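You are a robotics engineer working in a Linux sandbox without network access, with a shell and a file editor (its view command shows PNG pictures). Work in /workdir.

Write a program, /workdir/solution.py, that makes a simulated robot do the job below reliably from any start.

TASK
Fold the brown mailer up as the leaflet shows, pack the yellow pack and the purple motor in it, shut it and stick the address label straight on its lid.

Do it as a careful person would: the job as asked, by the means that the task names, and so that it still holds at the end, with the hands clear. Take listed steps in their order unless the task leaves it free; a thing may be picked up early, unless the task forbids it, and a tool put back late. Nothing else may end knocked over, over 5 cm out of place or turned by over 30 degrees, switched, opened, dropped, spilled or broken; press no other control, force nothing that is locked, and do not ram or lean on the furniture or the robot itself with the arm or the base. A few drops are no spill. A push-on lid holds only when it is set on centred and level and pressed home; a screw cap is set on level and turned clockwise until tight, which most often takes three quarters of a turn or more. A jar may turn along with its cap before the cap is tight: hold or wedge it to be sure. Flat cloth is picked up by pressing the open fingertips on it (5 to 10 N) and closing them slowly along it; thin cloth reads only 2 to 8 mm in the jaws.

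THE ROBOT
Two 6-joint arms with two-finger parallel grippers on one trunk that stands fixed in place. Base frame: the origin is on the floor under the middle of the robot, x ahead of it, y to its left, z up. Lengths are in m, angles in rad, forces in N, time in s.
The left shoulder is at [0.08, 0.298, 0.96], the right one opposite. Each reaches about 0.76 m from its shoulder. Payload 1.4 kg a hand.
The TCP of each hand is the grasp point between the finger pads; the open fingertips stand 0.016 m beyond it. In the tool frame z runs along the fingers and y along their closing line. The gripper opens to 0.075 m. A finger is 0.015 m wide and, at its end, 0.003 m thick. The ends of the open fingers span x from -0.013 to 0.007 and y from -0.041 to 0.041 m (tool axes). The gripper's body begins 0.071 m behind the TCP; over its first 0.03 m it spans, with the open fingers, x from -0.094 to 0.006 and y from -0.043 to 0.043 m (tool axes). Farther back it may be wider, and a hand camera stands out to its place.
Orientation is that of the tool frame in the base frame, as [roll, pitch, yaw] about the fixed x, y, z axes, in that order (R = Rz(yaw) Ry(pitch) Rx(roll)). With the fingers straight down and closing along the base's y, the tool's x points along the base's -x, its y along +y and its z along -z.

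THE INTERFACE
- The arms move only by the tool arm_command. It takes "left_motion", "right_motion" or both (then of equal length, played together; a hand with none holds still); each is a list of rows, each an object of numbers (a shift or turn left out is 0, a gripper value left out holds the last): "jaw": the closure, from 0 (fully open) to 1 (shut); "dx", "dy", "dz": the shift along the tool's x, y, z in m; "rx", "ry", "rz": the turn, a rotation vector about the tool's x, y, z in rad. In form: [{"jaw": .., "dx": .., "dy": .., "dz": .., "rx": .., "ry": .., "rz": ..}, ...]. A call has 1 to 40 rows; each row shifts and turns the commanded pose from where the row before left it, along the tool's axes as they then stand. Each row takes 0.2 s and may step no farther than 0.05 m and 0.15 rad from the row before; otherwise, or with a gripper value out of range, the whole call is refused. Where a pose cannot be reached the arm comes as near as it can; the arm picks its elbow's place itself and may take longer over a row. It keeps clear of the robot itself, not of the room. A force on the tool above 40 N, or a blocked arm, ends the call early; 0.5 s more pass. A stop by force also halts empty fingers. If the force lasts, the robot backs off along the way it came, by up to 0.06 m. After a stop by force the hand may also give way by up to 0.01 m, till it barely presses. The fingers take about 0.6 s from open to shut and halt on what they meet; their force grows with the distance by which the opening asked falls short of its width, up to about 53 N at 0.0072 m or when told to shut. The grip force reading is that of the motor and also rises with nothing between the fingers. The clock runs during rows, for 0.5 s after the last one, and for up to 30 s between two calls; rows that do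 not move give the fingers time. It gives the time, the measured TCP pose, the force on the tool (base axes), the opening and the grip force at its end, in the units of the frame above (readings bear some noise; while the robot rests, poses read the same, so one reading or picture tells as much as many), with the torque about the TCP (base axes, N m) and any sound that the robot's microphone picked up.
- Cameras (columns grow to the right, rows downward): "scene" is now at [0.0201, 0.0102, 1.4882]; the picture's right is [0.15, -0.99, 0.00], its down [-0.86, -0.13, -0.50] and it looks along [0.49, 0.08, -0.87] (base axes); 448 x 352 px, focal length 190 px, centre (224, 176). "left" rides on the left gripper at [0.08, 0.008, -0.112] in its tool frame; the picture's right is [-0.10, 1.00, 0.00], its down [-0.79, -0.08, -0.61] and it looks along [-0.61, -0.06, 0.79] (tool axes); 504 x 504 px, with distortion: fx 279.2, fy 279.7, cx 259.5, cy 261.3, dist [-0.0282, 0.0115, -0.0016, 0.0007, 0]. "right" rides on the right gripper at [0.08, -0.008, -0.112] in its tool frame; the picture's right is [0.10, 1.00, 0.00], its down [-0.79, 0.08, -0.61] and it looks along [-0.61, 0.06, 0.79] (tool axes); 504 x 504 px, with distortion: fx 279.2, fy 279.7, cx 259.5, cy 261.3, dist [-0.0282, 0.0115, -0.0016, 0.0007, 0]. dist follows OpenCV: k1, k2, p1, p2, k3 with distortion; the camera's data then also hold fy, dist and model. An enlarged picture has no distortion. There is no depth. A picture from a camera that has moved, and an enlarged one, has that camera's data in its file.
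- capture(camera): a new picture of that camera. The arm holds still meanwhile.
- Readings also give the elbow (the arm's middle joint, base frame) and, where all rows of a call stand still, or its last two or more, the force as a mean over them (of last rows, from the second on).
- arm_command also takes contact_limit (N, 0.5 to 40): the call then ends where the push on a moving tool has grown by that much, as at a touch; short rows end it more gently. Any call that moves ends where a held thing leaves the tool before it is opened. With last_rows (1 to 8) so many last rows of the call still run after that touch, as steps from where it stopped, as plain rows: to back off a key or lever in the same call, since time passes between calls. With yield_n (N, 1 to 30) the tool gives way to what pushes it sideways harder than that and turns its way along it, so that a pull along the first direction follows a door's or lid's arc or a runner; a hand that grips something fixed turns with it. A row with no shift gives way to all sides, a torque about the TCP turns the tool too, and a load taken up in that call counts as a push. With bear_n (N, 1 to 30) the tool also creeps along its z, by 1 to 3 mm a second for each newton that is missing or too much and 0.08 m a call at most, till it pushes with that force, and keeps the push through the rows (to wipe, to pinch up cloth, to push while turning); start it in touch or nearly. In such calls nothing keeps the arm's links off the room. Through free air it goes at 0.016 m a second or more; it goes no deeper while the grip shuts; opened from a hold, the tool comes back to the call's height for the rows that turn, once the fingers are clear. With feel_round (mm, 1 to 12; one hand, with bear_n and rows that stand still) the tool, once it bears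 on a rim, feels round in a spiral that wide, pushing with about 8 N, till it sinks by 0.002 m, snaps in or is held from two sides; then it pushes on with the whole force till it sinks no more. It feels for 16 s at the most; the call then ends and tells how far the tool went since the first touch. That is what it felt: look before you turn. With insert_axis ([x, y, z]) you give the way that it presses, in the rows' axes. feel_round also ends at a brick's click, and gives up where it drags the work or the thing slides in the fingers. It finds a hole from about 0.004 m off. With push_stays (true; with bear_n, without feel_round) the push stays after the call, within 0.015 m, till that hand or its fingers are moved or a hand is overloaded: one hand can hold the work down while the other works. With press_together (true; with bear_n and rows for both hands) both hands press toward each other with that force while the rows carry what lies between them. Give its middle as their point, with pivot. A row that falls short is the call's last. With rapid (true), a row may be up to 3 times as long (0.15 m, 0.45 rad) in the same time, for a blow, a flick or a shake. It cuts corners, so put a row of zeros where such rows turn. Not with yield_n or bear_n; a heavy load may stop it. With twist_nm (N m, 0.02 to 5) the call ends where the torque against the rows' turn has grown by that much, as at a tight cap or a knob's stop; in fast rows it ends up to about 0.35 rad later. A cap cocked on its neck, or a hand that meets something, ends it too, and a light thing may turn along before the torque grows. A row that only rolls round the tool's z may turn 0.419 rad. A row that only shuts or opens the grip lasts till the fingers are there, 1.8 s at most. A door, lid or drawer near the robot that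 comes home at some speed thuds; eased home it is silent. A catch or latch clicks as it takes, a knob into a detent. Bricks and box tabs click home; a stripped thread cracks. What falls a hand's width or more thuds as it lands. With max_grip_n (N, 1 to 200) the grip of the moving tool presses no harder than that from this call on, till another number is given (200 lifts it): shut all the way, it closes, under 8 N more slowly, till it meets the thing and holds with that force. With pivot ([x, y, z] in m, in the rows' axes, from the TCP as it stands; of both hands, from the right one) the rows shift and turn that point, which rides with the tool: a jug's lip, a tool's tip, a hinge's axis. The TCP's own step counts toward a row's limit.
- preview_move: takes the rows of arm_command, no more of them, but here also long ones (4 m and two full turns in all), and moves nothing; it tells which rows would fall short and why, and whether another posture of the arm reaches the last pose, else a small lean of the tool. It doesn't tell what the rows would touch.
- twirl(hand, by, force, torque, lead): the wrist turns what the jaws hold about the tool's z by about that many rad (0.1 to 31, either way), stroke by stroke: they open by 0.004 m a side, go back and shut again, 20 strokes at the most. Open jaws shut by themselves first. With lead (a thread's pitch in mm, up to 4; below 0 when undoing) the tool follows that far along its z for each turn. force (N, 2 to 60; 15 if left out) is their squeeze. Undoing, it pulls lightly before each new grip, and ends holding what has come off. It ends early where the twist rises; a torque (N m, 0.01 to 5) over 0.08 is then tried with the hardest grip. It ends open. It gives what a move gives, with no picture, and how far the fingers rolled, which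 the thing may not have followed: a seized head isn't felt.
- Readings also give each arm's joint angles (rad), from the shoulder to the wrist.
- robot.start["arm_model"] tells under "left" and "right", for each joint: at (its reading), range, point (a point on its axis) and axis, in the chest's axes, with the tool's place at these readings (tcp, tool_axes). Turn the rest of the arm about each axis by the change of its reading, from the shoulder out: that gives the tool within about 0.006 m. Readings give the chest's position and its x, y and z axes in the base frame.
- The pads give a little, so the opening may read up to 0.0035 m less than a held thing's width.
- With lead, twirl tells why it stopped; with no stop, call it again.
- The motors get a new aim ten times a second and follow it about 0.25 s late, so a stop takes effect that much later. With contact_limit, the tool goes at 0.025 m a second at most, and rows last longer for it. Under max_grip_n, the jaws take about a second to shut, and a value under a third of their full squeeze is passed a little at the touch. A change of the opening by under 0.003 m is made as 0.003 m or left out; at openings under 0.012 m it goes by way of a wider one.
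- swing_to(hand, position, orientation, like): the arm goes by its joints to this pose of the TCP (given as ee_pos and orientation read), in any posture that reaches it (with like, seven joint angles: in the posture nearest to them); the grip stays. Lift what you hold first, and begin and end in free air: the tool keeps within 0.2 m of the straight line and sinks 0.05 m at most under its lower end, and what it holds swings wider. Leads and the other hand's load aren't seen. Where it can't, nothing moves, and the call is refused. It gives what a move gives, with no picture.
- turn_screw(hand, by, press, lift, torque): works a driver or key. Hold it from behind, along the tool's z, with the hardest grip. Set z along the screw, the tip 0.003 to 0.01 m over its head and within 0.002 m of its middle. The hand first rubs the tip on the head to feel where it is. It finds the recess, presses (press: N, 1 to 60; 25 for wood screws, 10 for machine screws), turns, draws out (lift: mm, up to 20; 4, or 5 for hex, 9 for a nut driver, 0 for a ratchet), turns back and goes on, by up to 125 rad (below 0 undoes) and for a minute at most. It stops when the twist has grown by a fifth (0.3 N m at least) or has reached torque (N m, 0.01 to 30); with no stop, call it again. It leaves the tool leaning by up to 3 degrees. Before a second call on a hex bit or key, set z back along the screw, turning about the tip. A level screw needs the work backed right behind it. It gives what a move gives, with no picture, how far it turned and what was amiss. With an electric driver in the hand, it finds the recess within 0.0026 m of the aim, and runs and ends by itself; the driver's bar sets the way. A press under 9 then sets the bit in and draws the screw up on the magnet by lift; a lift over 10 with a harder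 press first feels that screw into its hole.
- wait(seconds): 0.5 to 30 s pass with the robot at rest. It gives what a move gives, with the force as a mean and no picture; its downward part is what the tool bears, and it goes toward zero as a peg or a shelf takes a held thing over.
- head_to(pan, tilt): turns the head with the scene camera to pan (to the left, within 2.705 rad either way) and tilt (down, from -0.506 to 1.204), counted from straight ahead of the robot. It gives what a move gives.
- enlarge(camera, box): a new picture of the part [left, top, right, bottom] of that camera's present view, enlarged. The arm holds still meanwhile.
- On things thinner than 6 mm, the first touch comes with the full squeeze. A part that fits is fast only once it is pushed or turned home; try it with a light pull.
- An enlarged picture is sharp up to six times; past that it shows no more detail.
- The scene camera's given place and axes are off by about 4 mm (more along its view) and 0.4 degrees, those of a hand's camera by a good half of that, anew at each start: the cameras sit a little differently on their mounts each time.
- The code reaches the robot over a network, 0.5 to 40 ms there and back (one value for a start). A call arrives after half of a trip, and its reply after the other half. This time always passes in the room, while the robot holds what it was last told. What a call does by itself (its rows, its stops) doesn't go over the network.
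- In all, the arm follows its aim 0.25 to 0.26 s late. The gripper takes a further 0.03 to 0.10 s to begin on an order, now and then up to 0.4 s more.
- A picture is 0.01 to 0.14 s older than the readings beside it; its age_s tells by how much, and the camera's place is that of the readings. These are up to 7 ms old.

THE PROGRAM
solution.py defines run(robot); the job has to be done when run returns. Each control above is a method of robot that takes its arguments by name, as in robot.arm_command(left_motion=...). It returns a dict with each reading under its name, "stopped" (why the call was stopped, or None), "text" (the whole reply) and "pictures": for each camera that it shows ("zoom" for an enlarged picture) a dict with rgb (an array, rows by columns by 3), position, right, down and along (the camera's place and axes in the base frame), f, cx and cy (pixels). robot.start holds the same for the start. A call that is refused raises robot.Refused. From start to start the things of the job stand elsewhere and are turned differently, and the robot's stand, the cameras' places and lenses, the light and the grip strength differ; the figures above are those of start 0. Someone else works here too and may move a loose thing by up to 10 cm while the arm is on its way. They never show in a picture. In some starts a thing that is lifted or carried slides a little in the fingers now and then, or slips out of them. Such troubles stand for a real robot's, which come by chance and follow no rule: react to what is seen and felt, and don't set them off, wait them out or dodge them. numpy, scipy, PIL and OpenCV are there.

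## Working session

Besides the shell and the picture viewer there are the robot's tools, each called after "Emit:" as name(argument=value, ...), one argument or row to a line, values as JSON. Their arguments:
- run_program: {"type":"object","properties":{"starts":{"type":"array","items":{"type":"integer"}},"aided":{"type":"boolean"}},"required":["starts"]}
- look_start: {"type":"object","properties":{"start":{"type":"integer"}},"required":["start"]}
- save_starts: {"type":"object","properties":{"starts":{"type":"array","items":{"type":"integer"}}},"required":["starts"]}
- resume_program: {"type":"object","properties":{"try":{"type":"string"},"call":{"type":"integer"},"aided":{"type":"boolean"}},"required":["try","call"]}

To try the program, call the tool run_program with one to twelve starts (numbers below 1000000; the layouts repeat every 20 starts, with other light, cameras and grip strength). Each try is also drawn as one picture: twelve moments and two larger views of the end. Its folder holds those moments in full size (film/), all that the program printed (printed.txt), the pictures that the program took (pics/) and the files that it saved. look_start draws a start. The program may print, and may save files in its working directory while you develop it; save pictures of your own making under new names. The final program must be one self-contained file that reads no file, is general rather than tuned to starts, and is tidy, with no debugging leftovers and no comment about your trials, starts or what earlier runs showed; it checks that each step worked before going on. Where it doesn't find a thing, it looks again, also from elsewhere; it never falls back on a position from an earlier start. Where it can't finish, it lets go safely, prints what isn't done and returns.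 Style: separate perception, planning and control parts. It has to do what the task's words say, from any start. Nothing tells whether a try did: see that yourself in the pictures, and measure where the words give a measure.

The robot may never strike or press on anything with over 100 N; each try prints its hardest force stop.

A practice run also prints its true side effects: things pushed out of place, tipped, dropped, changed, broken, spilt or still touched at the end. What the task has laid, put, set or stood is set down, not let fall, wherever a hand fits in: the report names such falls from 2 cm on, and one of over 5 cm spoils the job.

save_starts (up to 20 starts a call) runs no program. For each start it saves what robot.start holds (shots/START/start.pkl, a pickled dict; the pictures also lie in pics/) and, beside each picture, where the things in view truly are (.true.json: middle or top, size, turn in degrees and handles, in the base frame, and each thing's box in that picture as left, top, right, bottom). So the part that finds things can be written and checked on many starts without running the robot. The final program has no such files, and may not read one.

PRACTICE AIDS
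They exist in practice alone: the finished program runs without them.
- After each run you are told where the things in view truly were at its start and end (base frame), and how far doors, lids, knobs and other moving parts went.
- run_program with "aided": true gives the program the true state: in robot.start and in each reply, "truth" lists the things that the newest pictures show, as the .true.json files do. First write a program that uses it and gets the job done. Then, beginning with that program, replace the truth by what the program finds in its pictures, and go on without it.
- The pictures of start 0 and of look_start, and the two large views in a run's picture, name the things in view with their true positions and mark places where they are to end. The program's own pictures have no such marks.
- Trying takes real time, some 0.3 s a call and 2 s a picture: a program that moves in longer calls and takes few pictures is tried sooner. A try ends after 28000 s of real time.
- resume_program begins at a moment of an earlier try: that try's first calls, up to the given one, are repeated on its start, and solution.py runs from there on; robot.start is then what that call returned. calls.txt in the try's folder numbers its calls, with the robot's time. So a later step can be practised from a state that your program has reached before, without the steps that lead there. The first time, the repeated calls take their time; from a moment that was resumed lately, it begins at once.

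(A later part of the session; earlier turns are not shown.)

Emit:
run_program(
  starts=[0],
)

```text
start 0: the program ran to its end; ended at 31 s after 47 calls; force stops 0; side effects: none; picture: runs/004_start0/film.png
truly, at the start (base frame, m): brown mailer middle [0.392, 0.072, 0.75], turned -72.0 degrees; yellow pack middle [0.349, 0.377, 0.762], turned -173.0 degrees; brown mailer inside top [0.395, 0.073, 0.752], turned -72.0 degrees; purple motor middle [0.447, 0.414, 0.767], turned 127.0 degrees; address label middle [0.41, -0.261, 0.824], turned -90.0 degrees; brown mailer left inner wall middle [0.334, 0.25, 0.75], turned to -0.0 degrees (shut 90.0, open 0.0); brown mailer left wall top middle [0.345, 0.217, 0.75], turned to -0.0 degrees (shut 90.0, open 0.0); brown mailer right front ear middle [0.345, -0.051, 0.75], turned to -0.0 degrees (shut 90.0, open 0.0); brown mailer front wall middle [0.312, 0.046, 0.75], turned to 0.0 degrees (shut 90.0, open 0.0); brown mailer left outer wall middle [0.356, 0.182, 0.75], turned to -0.0 degrees (shut 90.0, open 0.0); brown mailer left back ear middle [0.439, 0.195, 0.75], turned to 0.0 degrees (shut 90.0, open 0.0); brown mailer left front ear middle [0.282, 0.144, 0.75], turned to -0.0 degrees (shut 90.0, open 0.0); brown mailer right outer wall middle [0.427, -0.038, 0.75], turned to 0.0 degrees (shut 90.0, open 0.0); brown mailer left lid wing middle [0.52, 0.214, 0.75], turned to 0.0 degrees (shut 90.0, open 0.0); brown mailer right wall top middle [0.439, -0.072, 0.75], turned to -0.0 degrees (shut 90.0, open 0.0); brown mailer right inner wall middle [0.449, -0.106, 0.75], turned to -0.0 degrees (shut 90.0, open 0.0)
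truly, at the end (base frame, m): brown mailer middle [0.392, 0.072, 0.75], turned -72.0 degrees; yellow pack middle [0.349, 0.377, 0.762], turned -173.0 degrees; brown mailer inside top [0.395, 0.073, 0.752], turned -72.0 degrees; purple motor middle [0.447, 0.414, 0.767], turned 127.0 degrees; address label middle [0.41, -0.261, 0.824], turned -90.0 degrees; label feeder middle [0.453, -0.26, 0.786], turned -90.0 degrees; brown mailer right inner wall middle [0.449, -0.106, 0.75], turned to -0.0 degrees (shut 90.0, open 0.0); brown mailer right front ear middle [0.345, -0.051, 0.75], turned to -0.0 degrees (shut 90.0, open 0.0); brown mailer right wall top middle [0.439, -0.072, 0.75], turned to -0.0 degrees (shut 90.0, open 0.0); brown mailer right outer wall middle [0.427, -0.038, 0.75], turned to 0.0 degrees (shut 90.0, open 0.0); brown mailer front wall middle [0.312, 0.046, 0.75], turned to 0.0 degrees (shut 90.0, open 0.0); brown mailer right back ear middle [0.502, 0.0, 0.75], turned to 0.0 degrees (shut 90.0, open 0.0); parcel board middle [0.48, 0.055, 0.744], turned -90.0 degrees; brown mailer back wall middle [0.472, 0.098, 0.75], turned to -0.0 degrees (shut 90.0, open 0.0); brown mailer right lid wing middle [0.579, 0.032, 0.75], turned to 0.0 degrees (shut 90.0, open 0.0); brown mailer left inner wall middle [0.334, 0.25, 0.75], turned to -0.0 degrees (shut 90.0, open 0.0)
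truly, parts that move: brown mailer left inner wall turns from 90 (shut) to 0 (open) degrees: -0 at the start, -0 to -0 on the way, -0 at the end; brown mailer left wall top turns from 90 (shut) to 0 (open) degrees: -0 at the start, -0 to -0 on the way, -0 at the end; brown mailer right front ear turns from 90 (shut) to 0 (open) degrees: -0 at the start, -0 to -0 on the way, -0 at the end; brown mailer front wall turns from 90 (shut) to 0 (open) degrees: 0 at the start, 0 to 0 on the way, 0 at the end; brown mailer left outer wall turns from 90 (shut) to 0 (open) degrees: -0 at the start, -0 to -0 on the way, -0 at the end; brown mailer left back ear turns from 90 (shut) to 0 (open) degrees: 0 at the start, 0 to 0 on the way, 0 at the end; brown mailer left front ear turns from 90 (shut) to 0 (open) degrees: -0 at the start, -0 to -0 on the way, -0 at the end; brown mailer right outer wall turns from 90 (shut) to 0 (open) degrees: 0 at the start, 0 to 0 on the way, 0 at the end
17.3 [0.3495, -0.1971, 0.9485] [-3.14, -0.005, 3.14] [0.1, 0.2, -0.4]
-0.002 18.0 [0.3492, -0.1989, 0.9489] [-3.14, -0.007, 3.14] [0.7, 0.8, 0.4]
0.02 18.8 [0.3502, -0.1817, 0.9499] [3.141, 0.002, 3.141] [-0.5, -1.0, -0.6]
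0.02 19.5 [0.35, -0.1615, 0.9504] [3.141, 0.0, -3.14] [-2.5, -0.7, -0.8]
-0.02 20.2 [0.3494, -0.1792, 0.9481] [-3.14, -0.007, -3.141] [-0.2, -0.1, -0.2]
-0.02 20.9 [0.3495, -0.1989, 0.9487] [-3.14, -0.005, 3.14] [1.5, 0.7, 0.0]
0.002 21.6 [0.3495, -0.1996, 0.9467] [-3.14, -0.005, 3.142] [-0.2, -0.7, -0.7]
0.002 22.4 [0.3493, -0.1996, 0.9452] [-3.14, -0.005, 3.142] [0.7, 1.0, 0.6]
0.002 23.1 [0.3489, -0.1995, 0.9438] [-3.14, -0.005, 3.142] [0.5, 0.7, 0.0]
0.002 23.8 [0.3497, -0.1994, 0.9433] [-3.14, -0.002, -3.141] [0.3, 0.4, 0.0]
0.002 24.5 [0.3498, -0.1996, 0.9414] [-3.14, -0.002, -3.141] [1.8, 0.7, -0.1]
-0.002 25.2 [0.3493, -0.1998, 0.9412] [-3.14, -0.004, -3.141] [-0.9, -0.5, -1.7]
-0.002 26.0 [0.3491, -0.1993, 0.9426] [-3.14, -0.004, -3.141] [-0.3, -0.6, -0.9]
-0.002 26.7 [0.3496, -0.1989, 0.9447] [-3.14, -0.002, -3.14] [-0.5, -0.2, -0.4]
-0.002 27.4 [0.3498, -0.1992, 0.9471] [-3.14, -0.004, -3.141] [-0.6, -0.5, -0.8]
-0.002 28.1 [0.349, -0.1989, 0.9479] [-3.14, -0.006, -3.14] [0.7, 0.1, -0.6]
0.02 28.9 [0.3493, -0.1987, 0.9317] [3.142, 0.004, -3.14] [1.3, 0.1, 0.2]
0.02 29.6 [0.3502, -0.1992, 0.9106] [3.142, 0.002, 3.142] [-0.1, 0.1, 1.8]
-0.02 30.3 [0.3483, -0.1997, 0.927] [-3.138, -0.011, 3.142] [-1.8, -0.7, -0.9]
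-0.02 31.0 [0.3483, -0.2, 0.9483] [-3.14, -0.007, 3.14] [-2.4, -1.1, -1.6]
t: 31.0
left_ee_pos: [0.1994, 0.5523, 0.9801]
left_orientation: [3.136, -0.007, -3.14]
left_wrist_force: [1.0, -0.1, 0.4]
left_moment: [-0.03, 0.03, -0.01]
left_opening: 0.075
left_grip_force: 0.0
left_joint angles: [-0.937, 0.152, 0.0, 1.663, 1.326, 1.58, -0.935]
left_elbow: [0.0949, 0.3482, 1.2209]
right_ee_pos: [0.3483, -0.2, 0.9483]
right_orientation: [-3.14, -0.007, 3.14]
right_wrist_force: [-2.4, -1.1, -1.6]
right_moment: [0.01, 0.01, 0.0]
right_opening: 0.0
right_grip_force: 39.9
right_joint angles: [0.293, 0.298, 0.0, 1.609, 1.241, 1.571, 0.293]
right_elbow: [0.1531, -0.2718, 1.212]
right joints allow a turn about the tool's z of: [1.745, -2.443]
chest position: [-0.0, -0.0001, 0.9601]
chest axes: [[1.0, 0.0, 0.0], [0.0, 1.0, 0.0], [0.0, 0.0, 1.0]]
head pan, tilt: [0.0, 0.6]
right hand would fall short: row 1 (row 1: joint 4 at its end (1 is at the shoulder); short by 0.381 m and 0.0 rad; no clear posture reaches the last pose from here)
```

```bash
cd /workdir; cat > mont.py <<'EOF'
import sys,glob,os
from PIL import Image,ImageDraw
def last(): return sorted(glob.glob('runs/*'))[-1]
def mont(fs,cols=3,w=640,out='v/a.png'):
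    ims=[Image.open(f) for f in fs]
    h=int(w*max(i.size[1]/i.size[0] for i in ims))
    W=Image.new('RGB',(w*min(cols,len(fs)),h*((len(fs)+cols-1)//cols)))
    for j,(f,im) in enumerate(zip(fs,ims)):
        im=im.convert('RGB').resize((w,int(w*im.size[1]/im.size[0])),Image.LANCZOS)
        ImageDraw.Draw(im).text((3,3),os.path.basename(f),fill=(255,0,0))
        W.paste(im,((j%cols)*w,(j//cols)*h))
    W.save(out)
if __name__=='__main__':
    pat=sys.argv[1]; 
    fs=[]
    for p in pat.split(','):
        fs+=sorted(glob.glob(p if p.startswith(('runs','v/','shots')) else last()+'/'+p))
    cols=int(sys.argv[2]) if len(sys.argv)>2 else 3; w=int(sys.argv[3]) if len(sys.argv)>3 else 560
    if len(sys.argv)>4: fs=eval('fs[%s]'%sys.argv[4])
    print(len(fs)); mont(fs,cols,w)
EOF
python3 mont.py 'pics/*zoom.png,pics/0[1-9]*right.png' 3 600
```

```text
3
```

```bash
cd /workdir; head -32 runs/004_start0/printed.txt
```

```text
refused it found no way there; nothing moved
refused it found no way there; nothing moved
[0.4208, 0.08, 1.1978] [1.576, 0.857, -3.138] [np.float64(1.5707963267948966), np.float64(0.8601835047132207), np.float64(3.141592653589793)] 0.075 dict_keys([])
[0.4207, 0.0803, 1.1965] [1.578, 0.852, -3.137] [np.float64(1.5707963267948966), np.float64(0.8601835047132207), np.float64(3.141592653589793)] 0.0 dict_keys([])
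refused it found no way there; nothing moved
refused it found no way there; nothing moved
t: 8.7
left_ee_pos: [0.1993, 0.5526, 0.98]
left_orientation: [3.136, -0.007, -3.14]
left_wrist_force: [-0.8, -0.3, 0.7]
left_moment: [0.02, 0.01, 0.05]
left_opening: 0.075
left_grip_force: 0.1
left_joint angles: [-0.939, 0.152, 0.0, 1.663, 1.325, 1.58, -0.935]
left_elbow: [0.0949, 0.3482, 1.2209]
right_ee_pos: [0.3471, -0.1996, 0.9488]
right_orientation: [-3.135, -0.017, -3.14]
right_wrist_force: [0.5, -1.7, 0.1]
right_moment: [0.01, -0.01, 0.04]
right_opening: 0.0
right_grip_force: 39.6
right_joint angles: [0.295, 0.307, 0.0, 1.599, 1.257, 1.573, 0.293]
right_elbow: [0.1551, -0.2709, 1.2121]
chest position: [-0.0001, -0.0001, 0.9601]
chest axes: [[1.0, -0.0001, 0.0001], [0.0001, 1.0, 0.0], [-0.0001, 0.0, 1.0]]
head pan, tilt: [0.0, 0.6]
9.4 [0.3484, -0.2, 0.9486] [-3.136, -0.014, 3.14] [0.7, -0.7, -0.1]
10.1 [0.3485, -0.2, 0.9486] [-3.136, -0.014, 3.14] [1.0, 0.2, 0.2]
10.8 [0.3485, -0.2, 0.9486] [-3.136, -0.014, 3.14] [0.5, 0.6, -1.4]
0.002 11.5 [0.3487, -0.198, 0.9485] [-3.138, -0.011, -3.142] [-0.4, -1.0, -0.5]
0.002 12.3 [0.3496, -0.1964, 0.9494] [-3.14, -0.005, -3.14] [1.0, -0.9, -0.5]
0.002 13.0 [0.3496, -0.1946, 0.9497] [-3.14, -0.003, -3.14] [-0.9, -0.8, -0.4]
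```

View /workdir/v/a.png

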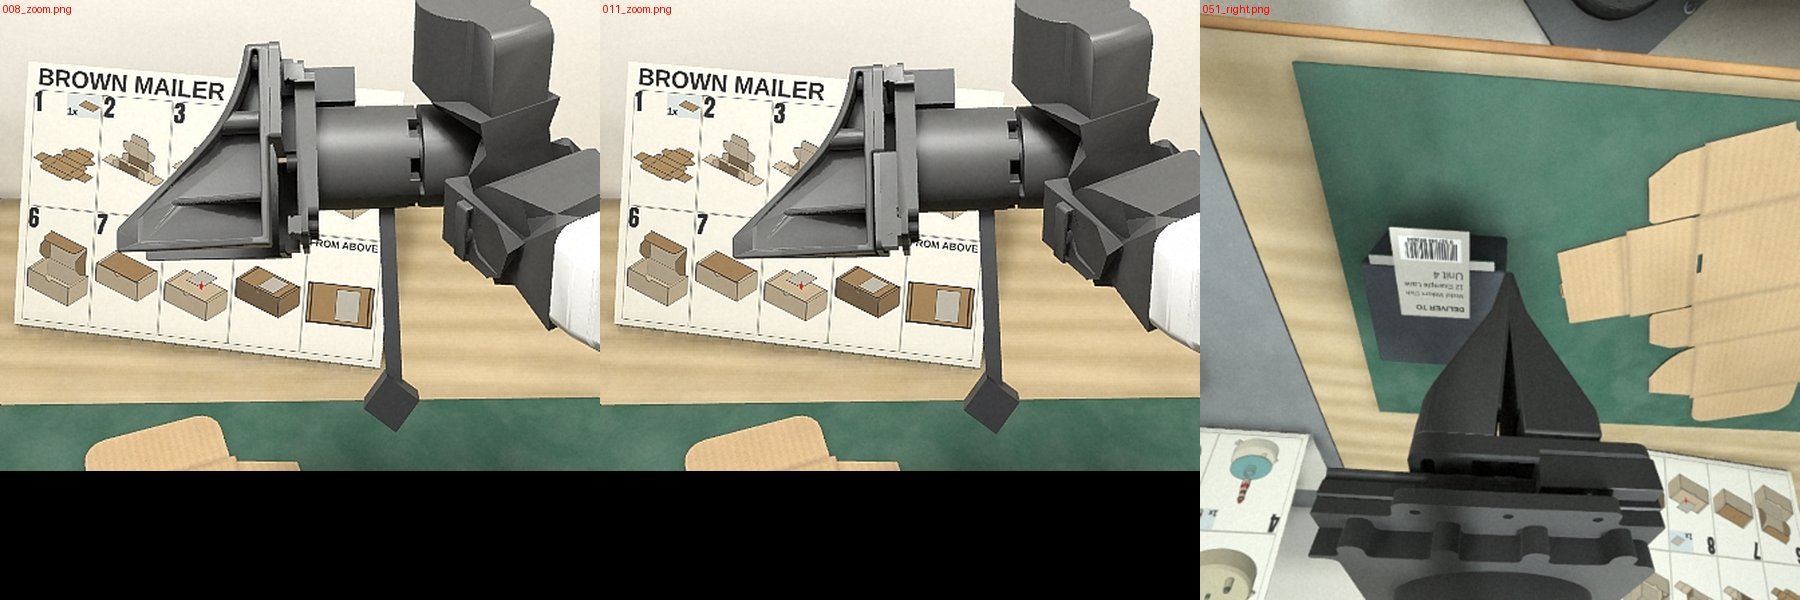

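```bash
cd /workdir; cat > t1.py <<'EOF'
import json,pickle,numpy as np,cv2
from scipy.spatial.transform import Rotation as Ro
OUT=np.array([(0.010,-0.1165),(0.080,-0.1165),(0.080,-0.114),(0.103,-0.113),(0.127,-0.098),(0.127,-0.054),(0.083,-0.054),(0.083,-0.053),(0.148,-0.053),(0.148,-0.049),(0.2185,-0.046),(0.2185,0.046),(0.148,0.049),(0.148,0.053),(0.083,0.053),(0.083,0.054),(0.127,0.054),(0.127,0.098),(0.103,0.113),(0.080,0.114),(0.0724,0.118),(0.1,0.13),(0.128,0.162),(0.128,0.19),(0.0724,0.209),(0.0724,0.216),(0.068,0.216),(0.067,0.26),(0.05,0.276)])
OUT=np.r_[OUT,OUT[::-1]*[-1,1]]
ims=[]
for i in [0,1,3,7,8,16]:
    T={}
    for c in ['scene','left','right']:
        for t in json.load(open(f'shots/{i}/pics/000_{c}.true.json'))['things']: T[t['name']]=t
    m=T['brown mailer']; c=np.array(m['centre']); a=np.radians(m['yaw'])
    ex=np.array([np.cos(a),np.sin(a),0]); ey=np.array([-np.sin(a),np.cos(a),0])
    P=c+OUT[:,:1]*ex+OUT[:,1:]*ey+[0,0,0.002]
    s=pickle.load(open(f'shots/{i}/start.pkl','rb'))
    for h in ['left','right']:
        p=s['pictures'][h]; R=np.array([p['right'],p['down'],p['along']])
        K=np.array([[p['f'],0,p['cx']],[0,p['fy'],p['cy']],[0,0,1]])
        uv=cv2.projectPoints((P-p['position'])@R.T,np.zeros(3),np.zeros(3),K,p['dist'])[0]
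        im=p['rgb'][...,::-1].copy(); cv2.polylines(im,[np.int32(uv*16)],True,(255,0,255),1,cv2.LINE_AA,4); ims.append(im[:400])
cv2.imwrite('v/a.png',np.vstack([np.hstack(ims[k*4:k*4+4]) for k in range(3)]))
EOF
python3 t1.py
```

```text
(no output)
```

View /workdir/v/a.png

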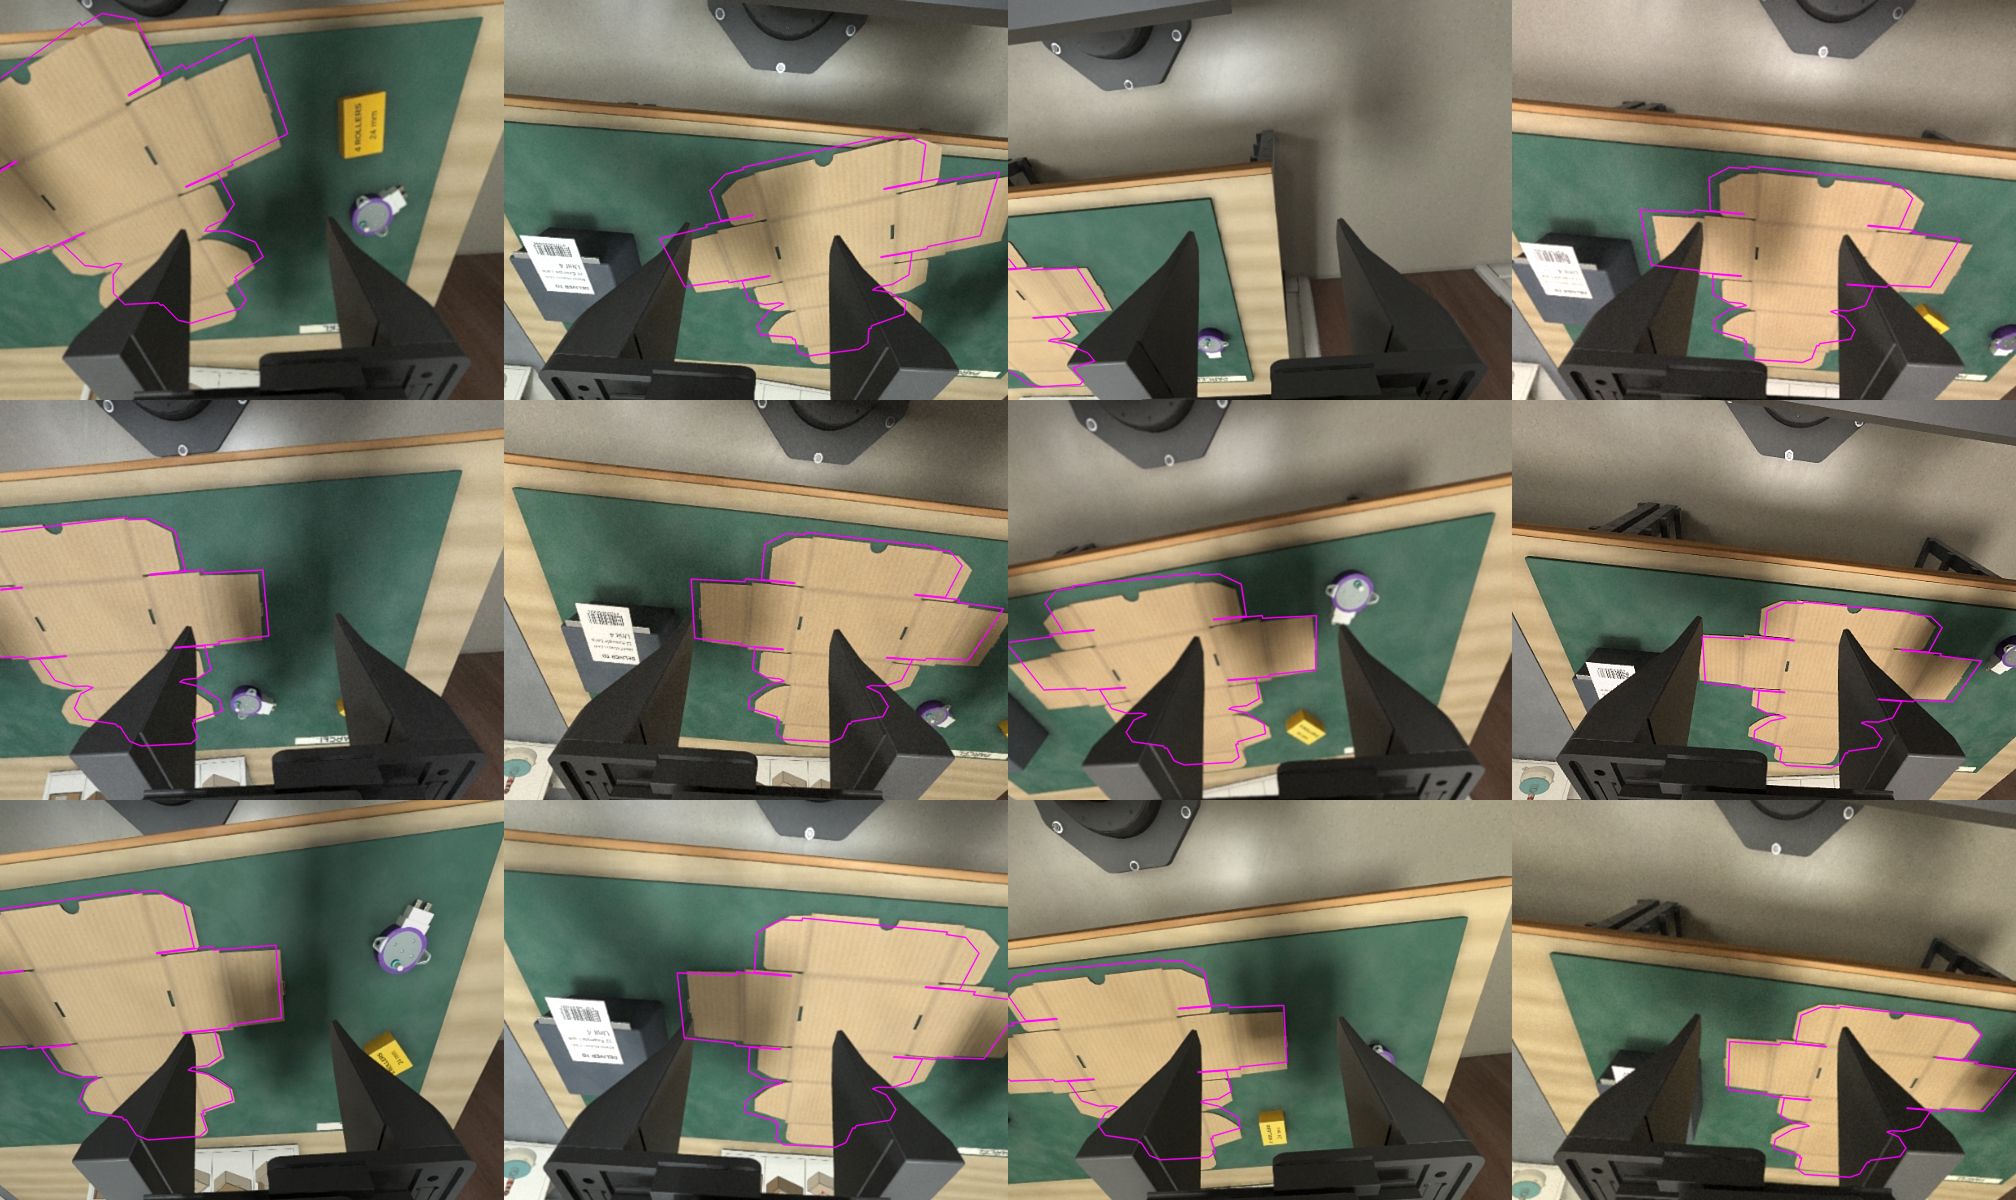

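```bash
cd /workdir; cat > devlib.py <<'EOF'
import numpy as np, pickle, time
from scipy.spatial.transform import Rotation as Ro
np.set_printoptions(precision=4,suppress=True,linewidth=200)
H=('left','right')
def unit(v): v=np.array(v,float); return v/np.linalg.norm(v)
def frame(z,x):
    z=unit(z); x=np.array(x,float); x=unit(x-z*(x@z)); return np.c_[x,np.cross(z,x),z]
def rv(v): return Ro.from_rotvec(v).as_matrix()
DOWN=frame([0,0,-1],[-1,0,0])
class Bot:
    def __init__(s,robot):
        s.robot=robot; s.r=robot.start; s.cmd={h:s.pose(h) for h in H}; s.truth={}
        s.note(robot.start)
    def note(s,r):
        if 'left_ee_pos' in r: s.r=r
        for t in r.get('truth') or []: s.truth[t['name'].replace('brown mailer ','')]=t
        s.last=r
        return r
    def pose(s,h): return np.array(s.r[h+'_ee_pos']),Ro.from_euler('xyz',s.r[h+'_orientation']).as_matrix()
    def force(s,h): return np.array(s.r[h+'_wrist_force'])
    def swing(s,h,p,R):
        s.note(s.robot.swing_to(hand=h,position=[float(a) for a in p],orientation=[float(a) for a in Ro.from_matrix(R).as_euler('xyz')])); s.cmd[h]=(np.array(p,float),R)
    def rows(s,h,way,step,turn):
        p,R=s.cmd[h]; out=[]
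        for w in way:
            p1=np.array(w[0],float); R1=R if len(w)<2 or w[1] is None else w[1]
            a=Ro.from_matrix(R.T@R1).as_rotvec(); n=max(1,int(np.ceil(max(np.linalg.norm(p1-p)/step,np.linalg.norm(a)/turn)-1e-6)))
            for k in range(n):
                d=(R@rv(a*k/n)).T@(p1-p)/n
                row=dict(zip(['dx','dy','dz','rx','ry','rz'],map(float,np.r_[d,a/n])))
                if len(w)>2: row['jaw']=w[2]
                out.append(row)
            p,R=p1,R1
        s.cmd[h]=(p,R); return out
    def go(s,step=0.03,turn=0.14,left=None,right=None,**o):
        rows={h:s.rows(h,w,step,turn) for h,w in (('left',left),('right',right)) if w}
        n=max(map(len,rows.values()))
        for h in rows: rows[h]+=[{}]*(n-len(rows[h]))
        for k in range(0,n,40):
            r=s.note(s.robot.arm_command(**{h+'_motion':v[k:k+40] for h,v in rows.items()},**o))
            if r['stopped']:
                print('STOP',r['stopped'][:150])
                for h in rows: s.cmd[h]=s.pose(h)
                break
        return r
    def rel(s,h,d,**o): return s.go(**{h:[(s.cmd[h][0]+d,)]},**o)
    def jaw(s,h,j,**o): return s.note(s.robot.arm_command(**{h+'_motion':[{'jaw':j}]},**o))
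    def show(s,h,tag=''):
        p,R=s.pose(h); print(tag,h,'t',s.r['t'],'p',p,'err mm',np.round(1000*(p-s.cmd[h][0]),1),'rot',np.round(np.degrees(Ro.from_matrix(R@s.cmd[h][1].T).as_rotvec()),1),'F',s.force(h),'open',s.r[h+'_opening'],s.r.get('sound',''))
    def cap(s,c): return s.note(s.robot.capture(camera=c))['pictures'][c]
    def zoom(s,P,half=0.2):
        p=s.scene; d=np.array(P)-p['position']; z=d@p['along']
        u,v=p['cx']+p['f']*d@p['right']/z,p['cy']+p['f']*d@p['down']/z; w=p['f']*half/z
        return s.note(s.robot.enlarge(camera='scene',box=[int(u-w),int(v-w*.785),int(u+w),int(v+w*.785)]))['pictures']['zoom']
    def angles(s,tag=''):
        T=s.last.get('truth') or []
        print(tag,' '.join('%s=%.0f'%(''.join(w[0] for w in t['name'].split()[2:]) ,t['now']) for t in sorted(T,key=lambda t:t['name']) if 'now' in t),[(t['centre'],t['yaw'],t['tilt']) for t in T if t['name']=='brown mailer'])
EOF
cat > solution.py <<'EOF'
exec(open('/workdir/devlib.py').read())
def run(robot):
    b=Bot(robot); b.scene=robot.start['pictures']['scene']
    c=np.array([0.415,-0.01,0.752])
    RL=rv([-0.35,0,0])@DOWN; RR=rv([0.35,0,0])@DOWN
    b.go(left=[(c+[0,0.04,0.1],RL,1)],right=[(c+[0,-0.235,0.12],RR,1)])
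    b.go(left=[(c+[0,0.04,0.03],RL)]); b.show('left')
    for k in range(9):
        b.rel('left',[0,0,-0.003]); b.show('left')
    b.zoom(c,0.3); b.angles()
    b.cap('left');b.cap('right')
EOF
```

```text
(no output)
```

Emit:
run_program(
  starts=[3],
  aided=true,
)

```text
start 3: the program ran to its end; ended at 10 s after 14 calls; force stops 0; side effects: motor mailer is still touched; picture: runs/005_start3/film.png
truly, at the start (base frame, m): brown mailer middle [0.415, -0.01, 0.75], turned -90.0 degrees; yellow pack middle [0.58, 0.354, 0.762], turned -41.0 degrees; brown mailer inside top [0.419, -0.01, 0.752], turned -90.0 degrees; purple motor middle [0.569, 0.187, 0.767], turned 68.0 degrees; address label middle [0.418, -0.325, 0.824], turned -90.0 degrees; brown mailer left inner wall middle [0.415, 0.177, 0.75], turned to -0.0 degrees (shut 90.0, open 0.0); brown mailer left wall top middle [0.415, 0.142, 0.75], turned to -0.0 degrees (shut 90.0, open 0.0); brown mailer right front ear middle [0.332, -0.113, 0.75], turned to -0.0 degrees (shut 90.0, open 0.0); brown mailer left front ear middle [0.332, 0.093, 0.75], turned to -0.0 degrees (shut 90.0, open 0.0); brown mailer left outer wall middle [0.415, 0.106, 0.75], turned to -0.0 degrees (shut 90.0, open 0.0); brown mailer right wall top middle [0.415, -0.162, 0.75], turned to -0.0 degrees (shut 90.0, open 0.0); brown mailer right outer wall middle [0.415, -0.126, 0.75], turned to 0.0 degrees (shut 90.0, open 0.0); brown mailer right inner wall middle [0.415, -0.197, 0.75], turned to -0.0 degrees (shut 90.0, open 0.0); brown mailer front wall middle [0.331, -0.01, 0.75], turned to 0.0 degrees (shut 90.0, open 0.0); brown mailer left back ear middle [0.498, 0.093, 0.75], turned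 to 0.0 degrees (shut 90.0, open 0.0); brown mailer right back ear middle [0.498, -0.113, 0.75], turned to 0.0 degrees (shut 90.0, open 0.0)
truly, at the end (base frame, m): brown mailer middle [0.415, -0.01, 0.75], turned -90.0 degrees; brown mailer inside top [0.419, -0.01, 0.752], turned -90.0 degrees; purple motor middle [0.569, 0.187, 0.767], turned 68.0 degrees; address label middle [0.418, -0.325, 0.824], turned -90.0 degrees; brown mailer left outer wall middle [0.415, 0.106, 0.75], turned to 0.0 degrees (shut 90.0, open 0.0); parcel board middle [0.49, -0.01, 0.744], turned -90.0 degrees; brown mailer back wall middle [0.499, -0.01, 0.75], turned to -0.0 degrees (shut 90.0, open 0.0); brown mailer left back ear middle [0.498, 0.093, 0.75], turned to 0.0 degrees (shut 90.0, open 0.0); brown mailer front wall middle [0.331, -0.01, 0.75], turned to 0.0 degrees (shut 90.0, open 0.0); brown mailer left front ear middle [0.332, 0.093, 0.75], turned to 0.0 degrees (shut 90.0, open 0.0); brown mailer left wall top middle [0.415, 0.142, 0.75], turned to -0.0 degrees (shut 90.0, open 0.0); label feeder middle [0.461, -0.325, 0.786], turned -90.0 degrees; brown mailer right inner wall middle [0.415, -0.197, 0.75], turned to -0.0 degrees (shut 90.0, open 0.0); brown mailer left inner wall middle [0.415, 0.177, 0.75], turned to -0.0 degrees (shut 90.0, open 0.0); brown mailer right wall top middle [0.415, -0.162, 0.75], turned to -0.0 degrees (shut 90.0, open 0.0); brown mailer right outer wall middle [0.415, -0.126, 0.75], turned to 0.0 degrees (shut 90.0, open 0.0)
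truly, parts that move: brown mailer left inner wall turns from 90 (shut) to 0 (open) degrees: -0 at the start, -0 to -0 on the way, -0 at the end; brown mailer left wall top turns from 90 (shut) to 0 (open) degrees: -0 at the start, -0 to -0 on the way, -0 at the end; brown mailer right front ear turns from 90 (shut) to 0 (open) degrees: -0 at the start, -0 to -0 on the way, -0 at the end; brown mailer left front ear turns from 90 (shut) to 0 (open) degrees: -0 at the start, -0 to -0 on the way, 0 at the end; brown mailer left outer wall turns from 90 (shut) to 0 (open) degrees: -0 at the start, -0 to -0 on the way, 0 at the end; brown mailer right wall top turns from 90 (shut) to 0 (open) degrees: -0 at the start, -0 to -0 on the way, -0 at the end; brown mailer right outer wall turns from 90 (shut) to 0 (open) degrees: 0 at the start, 0 to 0 on the way, 0 at the end; brown mailer right inner wall turns from 90 (shut) to 0 (open) degrees: -0 at the start, -0 to -0 on the way, -0 at the end
 left t 3.2 p [0.4167 0.0312 0.7844] err mm [1.7 1.2 2.4] rot [ 0.1 -0.6  0.1] F [ 1.5 -0.9  0.5] open 0.0 
 left t 4.0 p [0.4156 0.031  0.7816] err mm [0.6 1.  2.6] rot [ 0.1 -0.5 -0. ] F [-1.7  0.4  1. ] open 0.0 
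 left t 4.7 p [0.4156 0.0305 0.7789] err mm [0.6 0.5 2.9] rot [ 0.1 -0.4 -0. ] F [-0.2  0.7  0.7] open 0.0 
 left t 5.4 p [0.4165 0.0311 0.7768] err mm [1.5 1.1 3.8] rot [ 0.1 -0.5  0.1] F [-0.5  0.5  0.3] open 0.0 
 left t 6.1 p [0.4159 0.0303 0.773 ] err mm [0.9 0.3 3. ] rot [ 0.1 -0.5  0. ] F [-0.6  0.3  0.5] open 0.0 
 left t 6.8 p [0.4161 0.0306 0.7702] err mm [1.1 0.6 3.2] rot [ 0.1 -0.4  0. ] F [ 0.  -1.   2.2] open 0.0 
 left t 7.5 p [0.4162 0.0306 0.7701] err mm [1.2 0.6 6.1] rot [ 0.1 -0.4  0. ] F [-0.7  0.4  1.3] open 0.0 
 left t 8.2 p [0.4161 0.0305 0.7697] err mm [1.1 0.5 8.7] rot [ 0.  -0.4  0. ] F [-1.4  1.9  2.6] open 0.0 
 left t 8.9 p [0.4158 0.0299 0.7697] err mm [ 0.8 -0.1 11.7] rot [ 0.  -0.4 -0.1] F [-1.   2.2  3.1] open 0.0 
 left t 9.7 p [0.4158 0.0298 0.7693] err mm [ 0.8 -0.2 14.3] rot [-0.  -0.3 -0.1] F [-0.9  2.3  5.7] open 0.0 
 bw=-0 fw=0 lbe=0 lfe=0 liw=-0 low=0 lwt=-0 riw=-0 rwt=-0 [([0.415, -0.01, 0.75], -90.0, 0)]
```

```bash
cd /workdir; cat > solution.py <<'EOF'
exec(open('/workdir/devlib.py').read())
def run(robot):
    b=Bot(robot); b.scene=robot.start['pictures']['scene']
    c=np.array([0.415,-0.01,0.752])
    RL=rv([-0.2,0,0])@DOWN; RR=rv([0.5,0,0])@DOWN
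    b.go(left=[(c+[0,0.235,0.1],RL,1)],right=[(c+[0,-0.03,0.12],RR,1)])
    b.go(right=[(c+[0,-0.03,0.03],RR)],left=[(c+[-0.025,0.235,0.03],RL)]); b.show('right')
    b.go(right=[(c+[0,-0.03,-0.012],RR)],step=0.008); b.show('right')
    b.zoom(c+[0,0.1,0],0.25); b.angles()
    for k in range(7):
        b.rel('left',[0,0,-0.003]); b.show('left')
    b.cap('left')
    for k in range(8):
        b.rel('left',[0,-0.003,0]); b.show('left')
    b.cap('left');b.angles()
    for k in range(8):
        b.rel('left',[0,0,0.004]); b.show('left'); b.angles()
    b.cap('left');b.zoom(c+[0,0.1,0],0.25); b.angles()
EOF
```

```text
(no output)
```

Emit:
run_program(
  starts=[3],
  aided=true,
)

```text
start 3: the program ran to its end; ended at 21 s after 31 calls; force stops 0; side effects: motor mailer is still touched; picture: runs/006_start3/film.png
truly, at the start (base frame, m): brown mailer middle [0.415, -0.01, 0.75], turned -90.0 degrees; yellow pack middle [0.58, 0.354, 0.762], turned -41.0 degrees; brown mailer inside top [0.419, -0.01, 0.752], turned -90.0 degrees; purple motor middle [0.569, 0.187, 0.767], turned 68.0 degrees; address label middle [0.418, -0.325, 0.824], turned -90.0 degrees; brown mailer left inner wall middle [0.415, 0.177, 0.75], turned to -0.0 degrees (shut 90.0, open 0.0); brown mailer left wall top middle [0.415, 0.142, 0.75], turned to -0.0 degrees (shut 90.0, open 0.0); brown mailer right front ear middle [0.332, -0.113, 0.75], turned to -0.0 degrees (shut 90.0, open 0.0); brown mailer left front ear middle [0.332, 0.093, 0.75], turned to -0.0 degrees (shut 90.0, open 0.0); brown mailer left outer wall middle [0.415, 0.106, 0.75], turned to -0.0 degrees (shut 90.0, open 0.0); brown mailer right wall top middle [0.415, -0.162, 0.75],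 turned to -0.0 degrees (shut 90.0, open 0.0); brown mailer right outer wall middle [0.415, -0.126, 0.75], turned to 0.0 degrees (shut 90.0, open 0.0); brown mailer right inner wall middle [0.415, -0.197, 0.75], turned to -0.0 degrees (shut 90.0, open 0.0); brown mailer front wall middle [0.331, -0.01, 0.75], turned to 0.0 degrees (shut 90.0, open 0.0); brown mailer left back ear middle [0.498, 0.093, 0.75], turned to 0.0 degrees (shut 90.0, open 0.0); brown mailer right back ear middle [0.498, -0.113, 0.75], turned to 0.0 degrees (shut 90.0, open 0.0)
truly, at the end (base frame, m): brown mailer middle [0.415, -0.01, 0.75], turned -90.0 degrees; yellow pack middle [0.58, 0.354, 0.762], turned -41.0 degrees; brown mailer inside top [0.419, -0.01, 0.752], turned -90.0 degrees; purple motor middle [0.569, 0.187, 0.767], turned 68.0 degrees; brown mailer left inner wall middle [0.415, 0.177, 0.751], turned to -0.0 degrees (shut 90.0, open 0.0); brown mailer left wall top middle [0.415, 0.142, 0.751], turned to -0.0 degrees (shut 90.0, open 0.0); brown mailer right outer wall middle [0.415, -0.126, 0.75], turned to 0.0 degrees (shut 90.0, open 0.0); parcel board middle [0.49, -0.01, 0.744], turned -90.0 degrees; brown mailer back wall middle [0.499, -0.01, 0.75], turned to -0.0 degrees (shut 90.0, open 0.0); brown mailer front wall middle [0.331, -0.01, 0.75], turned to 0.0 degrees (shut 90.0, open 0.0); brown mailer right back ear middle [0.498, -0.112, 0.75], turned to 0.0 degrees (shut 90.0, open 0.0); brown mailer right front ear middle [0.333, -0.112, 0.75], turned to 0.0 degrees (shut 90.0, open 0.0); brown mailer left outer wall middle [0.415, 0.106, 0.75], turned to 0.1 degrees (shut 90.0, open 0.0); brown mailer right wall top middle [0.415, -0.162, 0.75], turned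 to -0.0 degrees (shut 90.0, open 0.0); brown mailer left front ear middle [0.333, 0.093, 0.75], turned to 0.0 degrees (shut 90.0, open 0.0); brown mailer right inner wall middle [0.415, -0.197, 0.75], turned to -0.0 degrees (shut 90.0, open 0.0)
truly, parts that move: brown mailer left inner wall turns from 90 (shut) to 0 (open) degrees: -0 at the start, -0 to -0 on the way, -0 at the end; brown mailer left wall top turns from 90 (shut) to 0 (open) degrees: -0 at the start, -0 to -0 on the way, -0 at the end; brown mailer right front ear turns from 90 (shut) to 0 (open) degrees: -0 at the start, -0 to -0 on the way, 0 at the end; brown mailer left front ear turns from 90 (shut) to 0 (open) degrees: -0 at the start, -0 to -0 on the way, 0 at the end; brown mailer left outer wall turns from 90 (shut) to 0 (open) degrees: -0 at the start, -0 to 0.1 on the way, 0.1 at the end; brown mailer right wall top turns from 90 (shut) to 0 (open) degrees: -0 at the start, -0 to -0 on the way, -0 at the end; brown mailer right outer wall turns from 90 (shut) to 0 (open) degrees: 0 at the start, 0 to 0 on the way, 0 at the end; brown mailer right inner wall turns from 90 (shut) to 0 (open) degrees: -0 at the start, -0 to -0 on the way, -0 at the end
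 11.9 p [0.3906 0.2177 0.7639] err mm [0.6 1.7 2.9] rot [ 0.2 -0.1  0. ] F [-2.5  1.2  2.8] open 0.0 
 left t 12.6 p [0.3907 0.2174 0.764 ] err mm [0.7 4.4 3. ] rot [ 0.1 -0.1  0.2] F [-1.2  0.7  2.6] open 0.0 
 left t 13.3 p [0.3906 0.2171 0.764 ] err mm [0.6 7.1 3. ] rot [ 0.5 -0.1  0.3] F [-0.6  1.6  2.6] open 0.0 
 left t 14.1 p [0.3906 0.2111 0.7641] err mm [0.6 4.1 3.1] rot [ 0.7 -0.2 -0. ] F [-1.7  1.   1. ] open 0.0 
 left t 14.8 p [0.3907 0.2083 0.764 ] err mm [0.7 4.3 3. ] rot [ 0.5 -0.2  0.1] F [-0.1  0.6  1.4] open 0.0 
 left t 15.5 p [0.3907 0.208  0.764 ] err mm [0.7 7.  3. ] rot [ 0.7 -0.2  0.2] F [-1.1  1.6  2.2] open 0.0 
 bw=-0 fw=0 lfe=0 liw=-0 low=0 lwt=-0 rbe=0 rfe=0 row=0 rwt=-0 [([0.415, -0.01, 0.75], -90.0, 0)]
 left t 16.2 p [0.3905 0.2078 0.7645] err mm [ 0.5  6.8 -0.5] rot [ 0.9 -0.1  0.1] F [0.4 2.5 0.8] open 0.0 
 bw=-0 fw=0 lfe=0 liw=-0 low=-0 lwt=-0 rbe=0 rfe=0 row=0 rwt=-0 [([0.415, -0.01, 0.75], -90.0, 0)]
 left t 16.9 p [0.3896 0.2083 0.7655] err mm [-0.4  7.3 -3.5] rot [0.9 0.1 0.1] F [ 0.3  0.5 -0.8] open 0.0 
 bw=-0 fw=0 lfe=0 liw=-0 low=0 lwt=-0 rbe=0 rfe=0 row=0 rwt=-0 [([0.415, -0.01, 0.75], -90.0, 0)]
 left t 17.6 p [0.3885 0.2036 0.7694] err mm [-1.5  2.6 -3.6] rot [ 0.7  0.2 -0.1] F [ 0.6 -0.4 -1. ] open 0.0 
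 bw=-0 fw=0 lfe=0 liw=-0 low=0 lwt=-0 rbe=0 rfe=0 row=0 rwt=-0 [([0.415, -0.01, 0.75], -90.0, 0)]
 left t 18.3 p [0.3894 0.204  0.7744] err mm [-0.6  3.  -2.6] rot [0.5 0.1 0. ] F [ 0.4  0.1 -0.4] open 0.0 
 bw=-0 fw=0 lfe=0 liw=-0 low=0 lwt=-0 rbe=0 rfe=0 row=0 rwt=-0 [([0.415, -0.01, 0.75], -90.0, 0)]
 left t 19.1 p [0.3899 0.2037 0.7777] err mm [-0.1  2.7 -3.3] rot [0.5 0.1 0. ] F [-0.7  0.1 -0.4] open 0.0 
 bw=-0 fw=0 lfe=0 liw=-0 low=0 lwt=-0 rbe=0 rfe=0 row=0 rwt=-0 [([0.415, -0.01, 0.75], -90.0, 0)]
 left t 19.8 p [0.3898 0.2038 0.7823] err mm [-0.2  2.8 -2.7] rot [0.5 0.1 0.1] F [-0.2  0.3 -0.5] open 0.0 
 bw=-0 fw=0 lfe=0 liw=-0 low=0 lwt=-0 rbe=0 rfe=0 row=0 rwt=-0 [([0.415, -0.01, 0.75], -90.0, 0)]
 left t 20.5 p [0.3894 0.2036 0.7849] err mm [-0.6  2.6 -4.1] rot [0.5 0.2 0.1] F [1.1 0.2 0.1] open 0.0 
 bw=-0 fw=0 lfe=0 liw=-0 low=0 lwt=-0 rbe=0 rfe=0 row=0 rwt=-0 [([0.415, -0.01, 0.75], -90.0, 0)]
 left t 21.2 p [0.3895 0.204  0.7891] err mm [-0.5  3.  -3.9] rot [0.5 0.2 0.2] F [ 1.   0.2 -1.3] open 0.0 
 bw=-0 fw=0 lfe=0 liw=-0 low=0 lwt=-0 rbe=0 rfe=0 row=0 rwt=-0 [([0.415, -0.01, 0.75], -90.0, 0)]
 bw=-0 fw=0 lfe=0 liw=-0 low=0 lwt=-0 rbe=0 rfe=0 row=0 rwt=-0 [([0.415, -0.01, 0.75], -90.0, 0)]
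```

```bash
cd /workdir; head -12 runs/006*/printed.txt; python3 mont.py 'pics/*zoom.png,pics/0[1-9]*left.png' 3 500
```

```text
 right t 3.0 p [ 0.4157 -0.0384  0.7849] err mm [0.7 1.6 2.9] rot [-0.3 -0.5  0.1] F [-1.5 -1.   1.2] open 0.0 
 right t 4.8 p [ 0.4147 -0.0383  0.7676] err mm [-0.3  1.7 27.6] rot [ 2.2  1.1 -0.2] F [-2.5 -4.7 11.8] open 0.0 
 bw=-0 fw=0 lfe=0 liw=-0 low=0 lwt=-0 rbe=0 rfe=0 row=0 rwt=-0 [([0.415, -0.01, 0.75], -90.0, 0)]
 left t 5.5 p [0.3895 0.2252 0.7809] err mm [-0.5  0.2  1.9] rot [ 0.1 -0.3 -0.1] F [-1.3  0.2  2.1] open 0.0 
 left t 6.2 p [0.3902 0.2267 0.7771] err mm [0.2 1.7 1.1] rot [ 0.  -0.3  0.1] F [ 0.  -0.4  1.2] open 0.0 
 left t 6.9 p [0.3906 0.2267 0.7744] err mm [0.6 1.7 1.4] rot [ 0.  -0.3  0.2] F [-2.  -0.5  0.4] open 0.0 
 left t 7.6 p [0.3902 0.2263 0.7708] err mm [0.2 1.3 0.8] rot [0.1 0.  0.1] F [-0.5  0.   0.3] open 0.0 
 left t 8.3 p [0.3911 0.2256 0.7683] err mm [1.1 0.6 1.3] rot [ 0.1 -0.2  0. ] F [-0.4 -0.3  1. ] open 0.0 
 left t 9.1 p [0.392  0.2254 0.7653] err mm [2.  0.4 1.3] rot [ 0.1 -0.3  0. ] F [-1.  -0.1  0.7] open 0.0 
 left t 9.8 p [0.3912 0.2251 0.7637] err mm [1.2 0.1 2.7] rot [ 0.1 -0.3  0. ] F [-0.4 -0.3  1.3] open 0.0 
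 left t 10.5 p [0.3913 0.2246 0.7637] err mm [1.3 2.6 2.7] rot [ 0.1 -0.2  0.1] F [-0.8  0.2  1. ] open 0.0 
 left t 11.2 p [0.3913 0.2215 0.7638] err mm [1.3 2.5 2.8] rot [ 0.2 -0.2  0.1] F [-0.8  0.4 -0.3] open 0.0 
5
```

View /workdir/v/a.png

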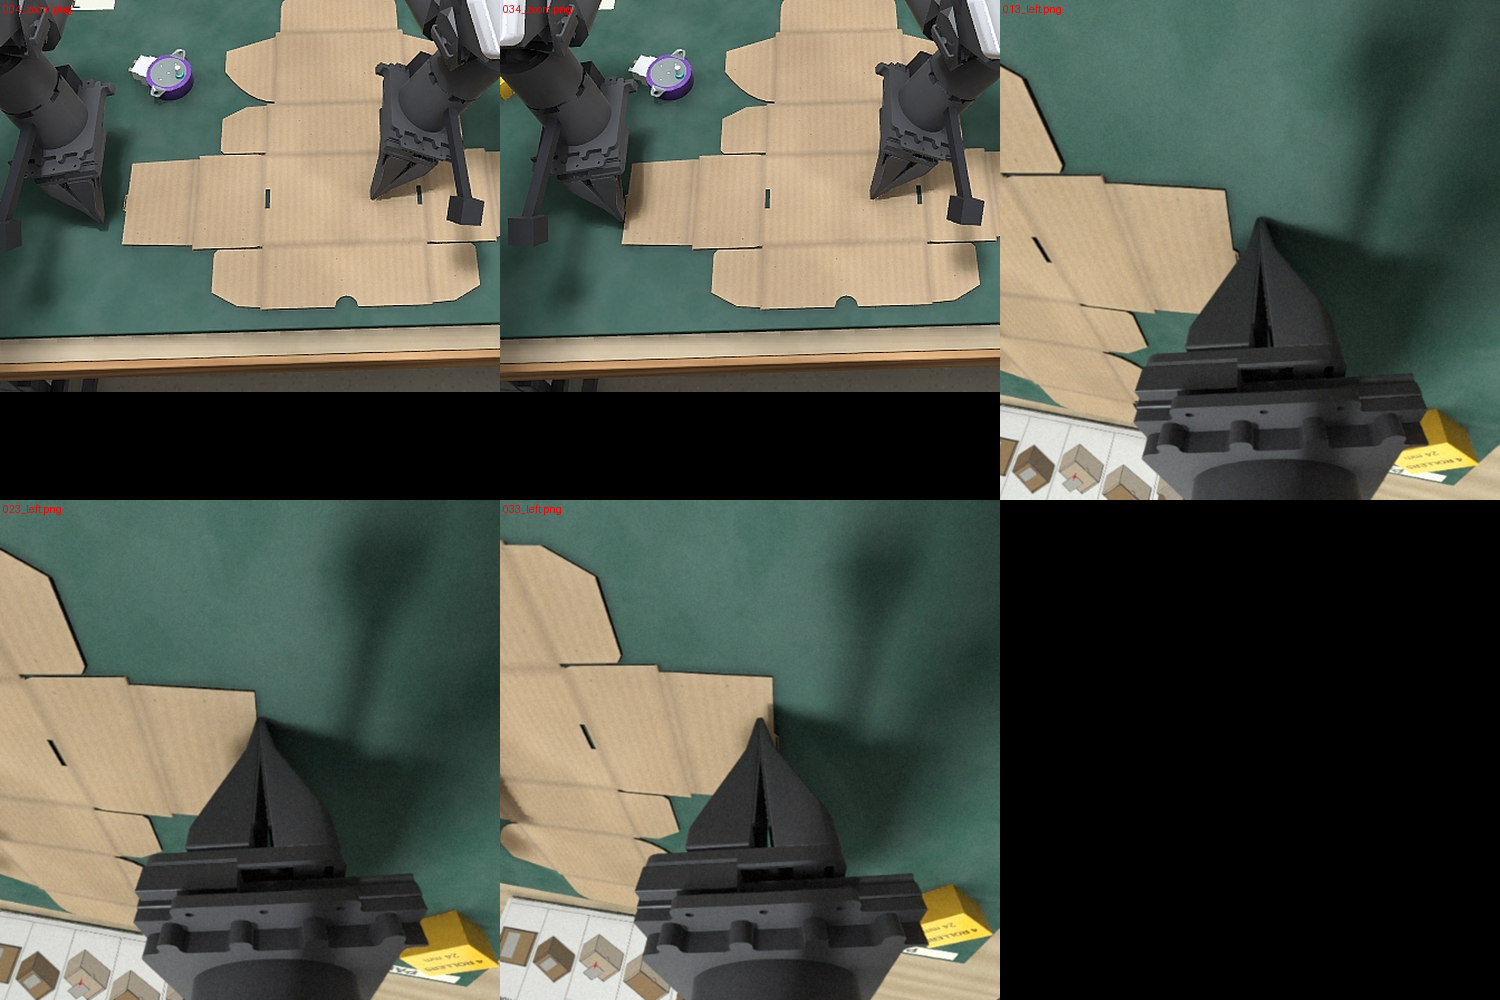

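```bash
cd /workdir; cat > solution.py <<'EOF'
exec(open('/workdir/devlib.py').read())
def run(robot):
    b=Bot(robot); b.scene=robot.start['pictures']['scene']
    b.swing('right',[0.25,-0.4,0.95],DOWN)
    def probe(P,R,jaw,tag):
        b.go(left=[(np.r_[P,0.85],R,jaw)])
        b.go(left=[(np.r_[P,0.745],R)],step=0.005,contact_limit=3)
        p,Rm=b.pose('left'); n=-Rm[2]
        print(tag,'jaw',jaw,'n',n.round(3),'support mm %.1f'%((p[2]-0.749)*1000),b.force('left'))
        b.go(left=[(np.r_[P,0.85],R)])
    for jaw in (0,1):
        for a in (0,15,30,45,60,75):
            R=rv([0,-np.radians(a),0])@rv([0,0,np.pi/2])@DOWN
            probe([0.40+a*0.0016,0.295],R,jaw,'y%d'%a)
    for a in (75,60,45,30,15,-15,-30,-45):
        R=rv([0,-np.radians(a),0])@DOWN
        probe([0.40+a*0.0016,0.295],R,1,'x%d'%a)
EOF
sed -i "s/print('STOP',r\['stopped'\]\[:150\])/'contact_limit' in o or print('STOP',r['stopped'][:150])/" devlib.py
```

```text
(no output)
```

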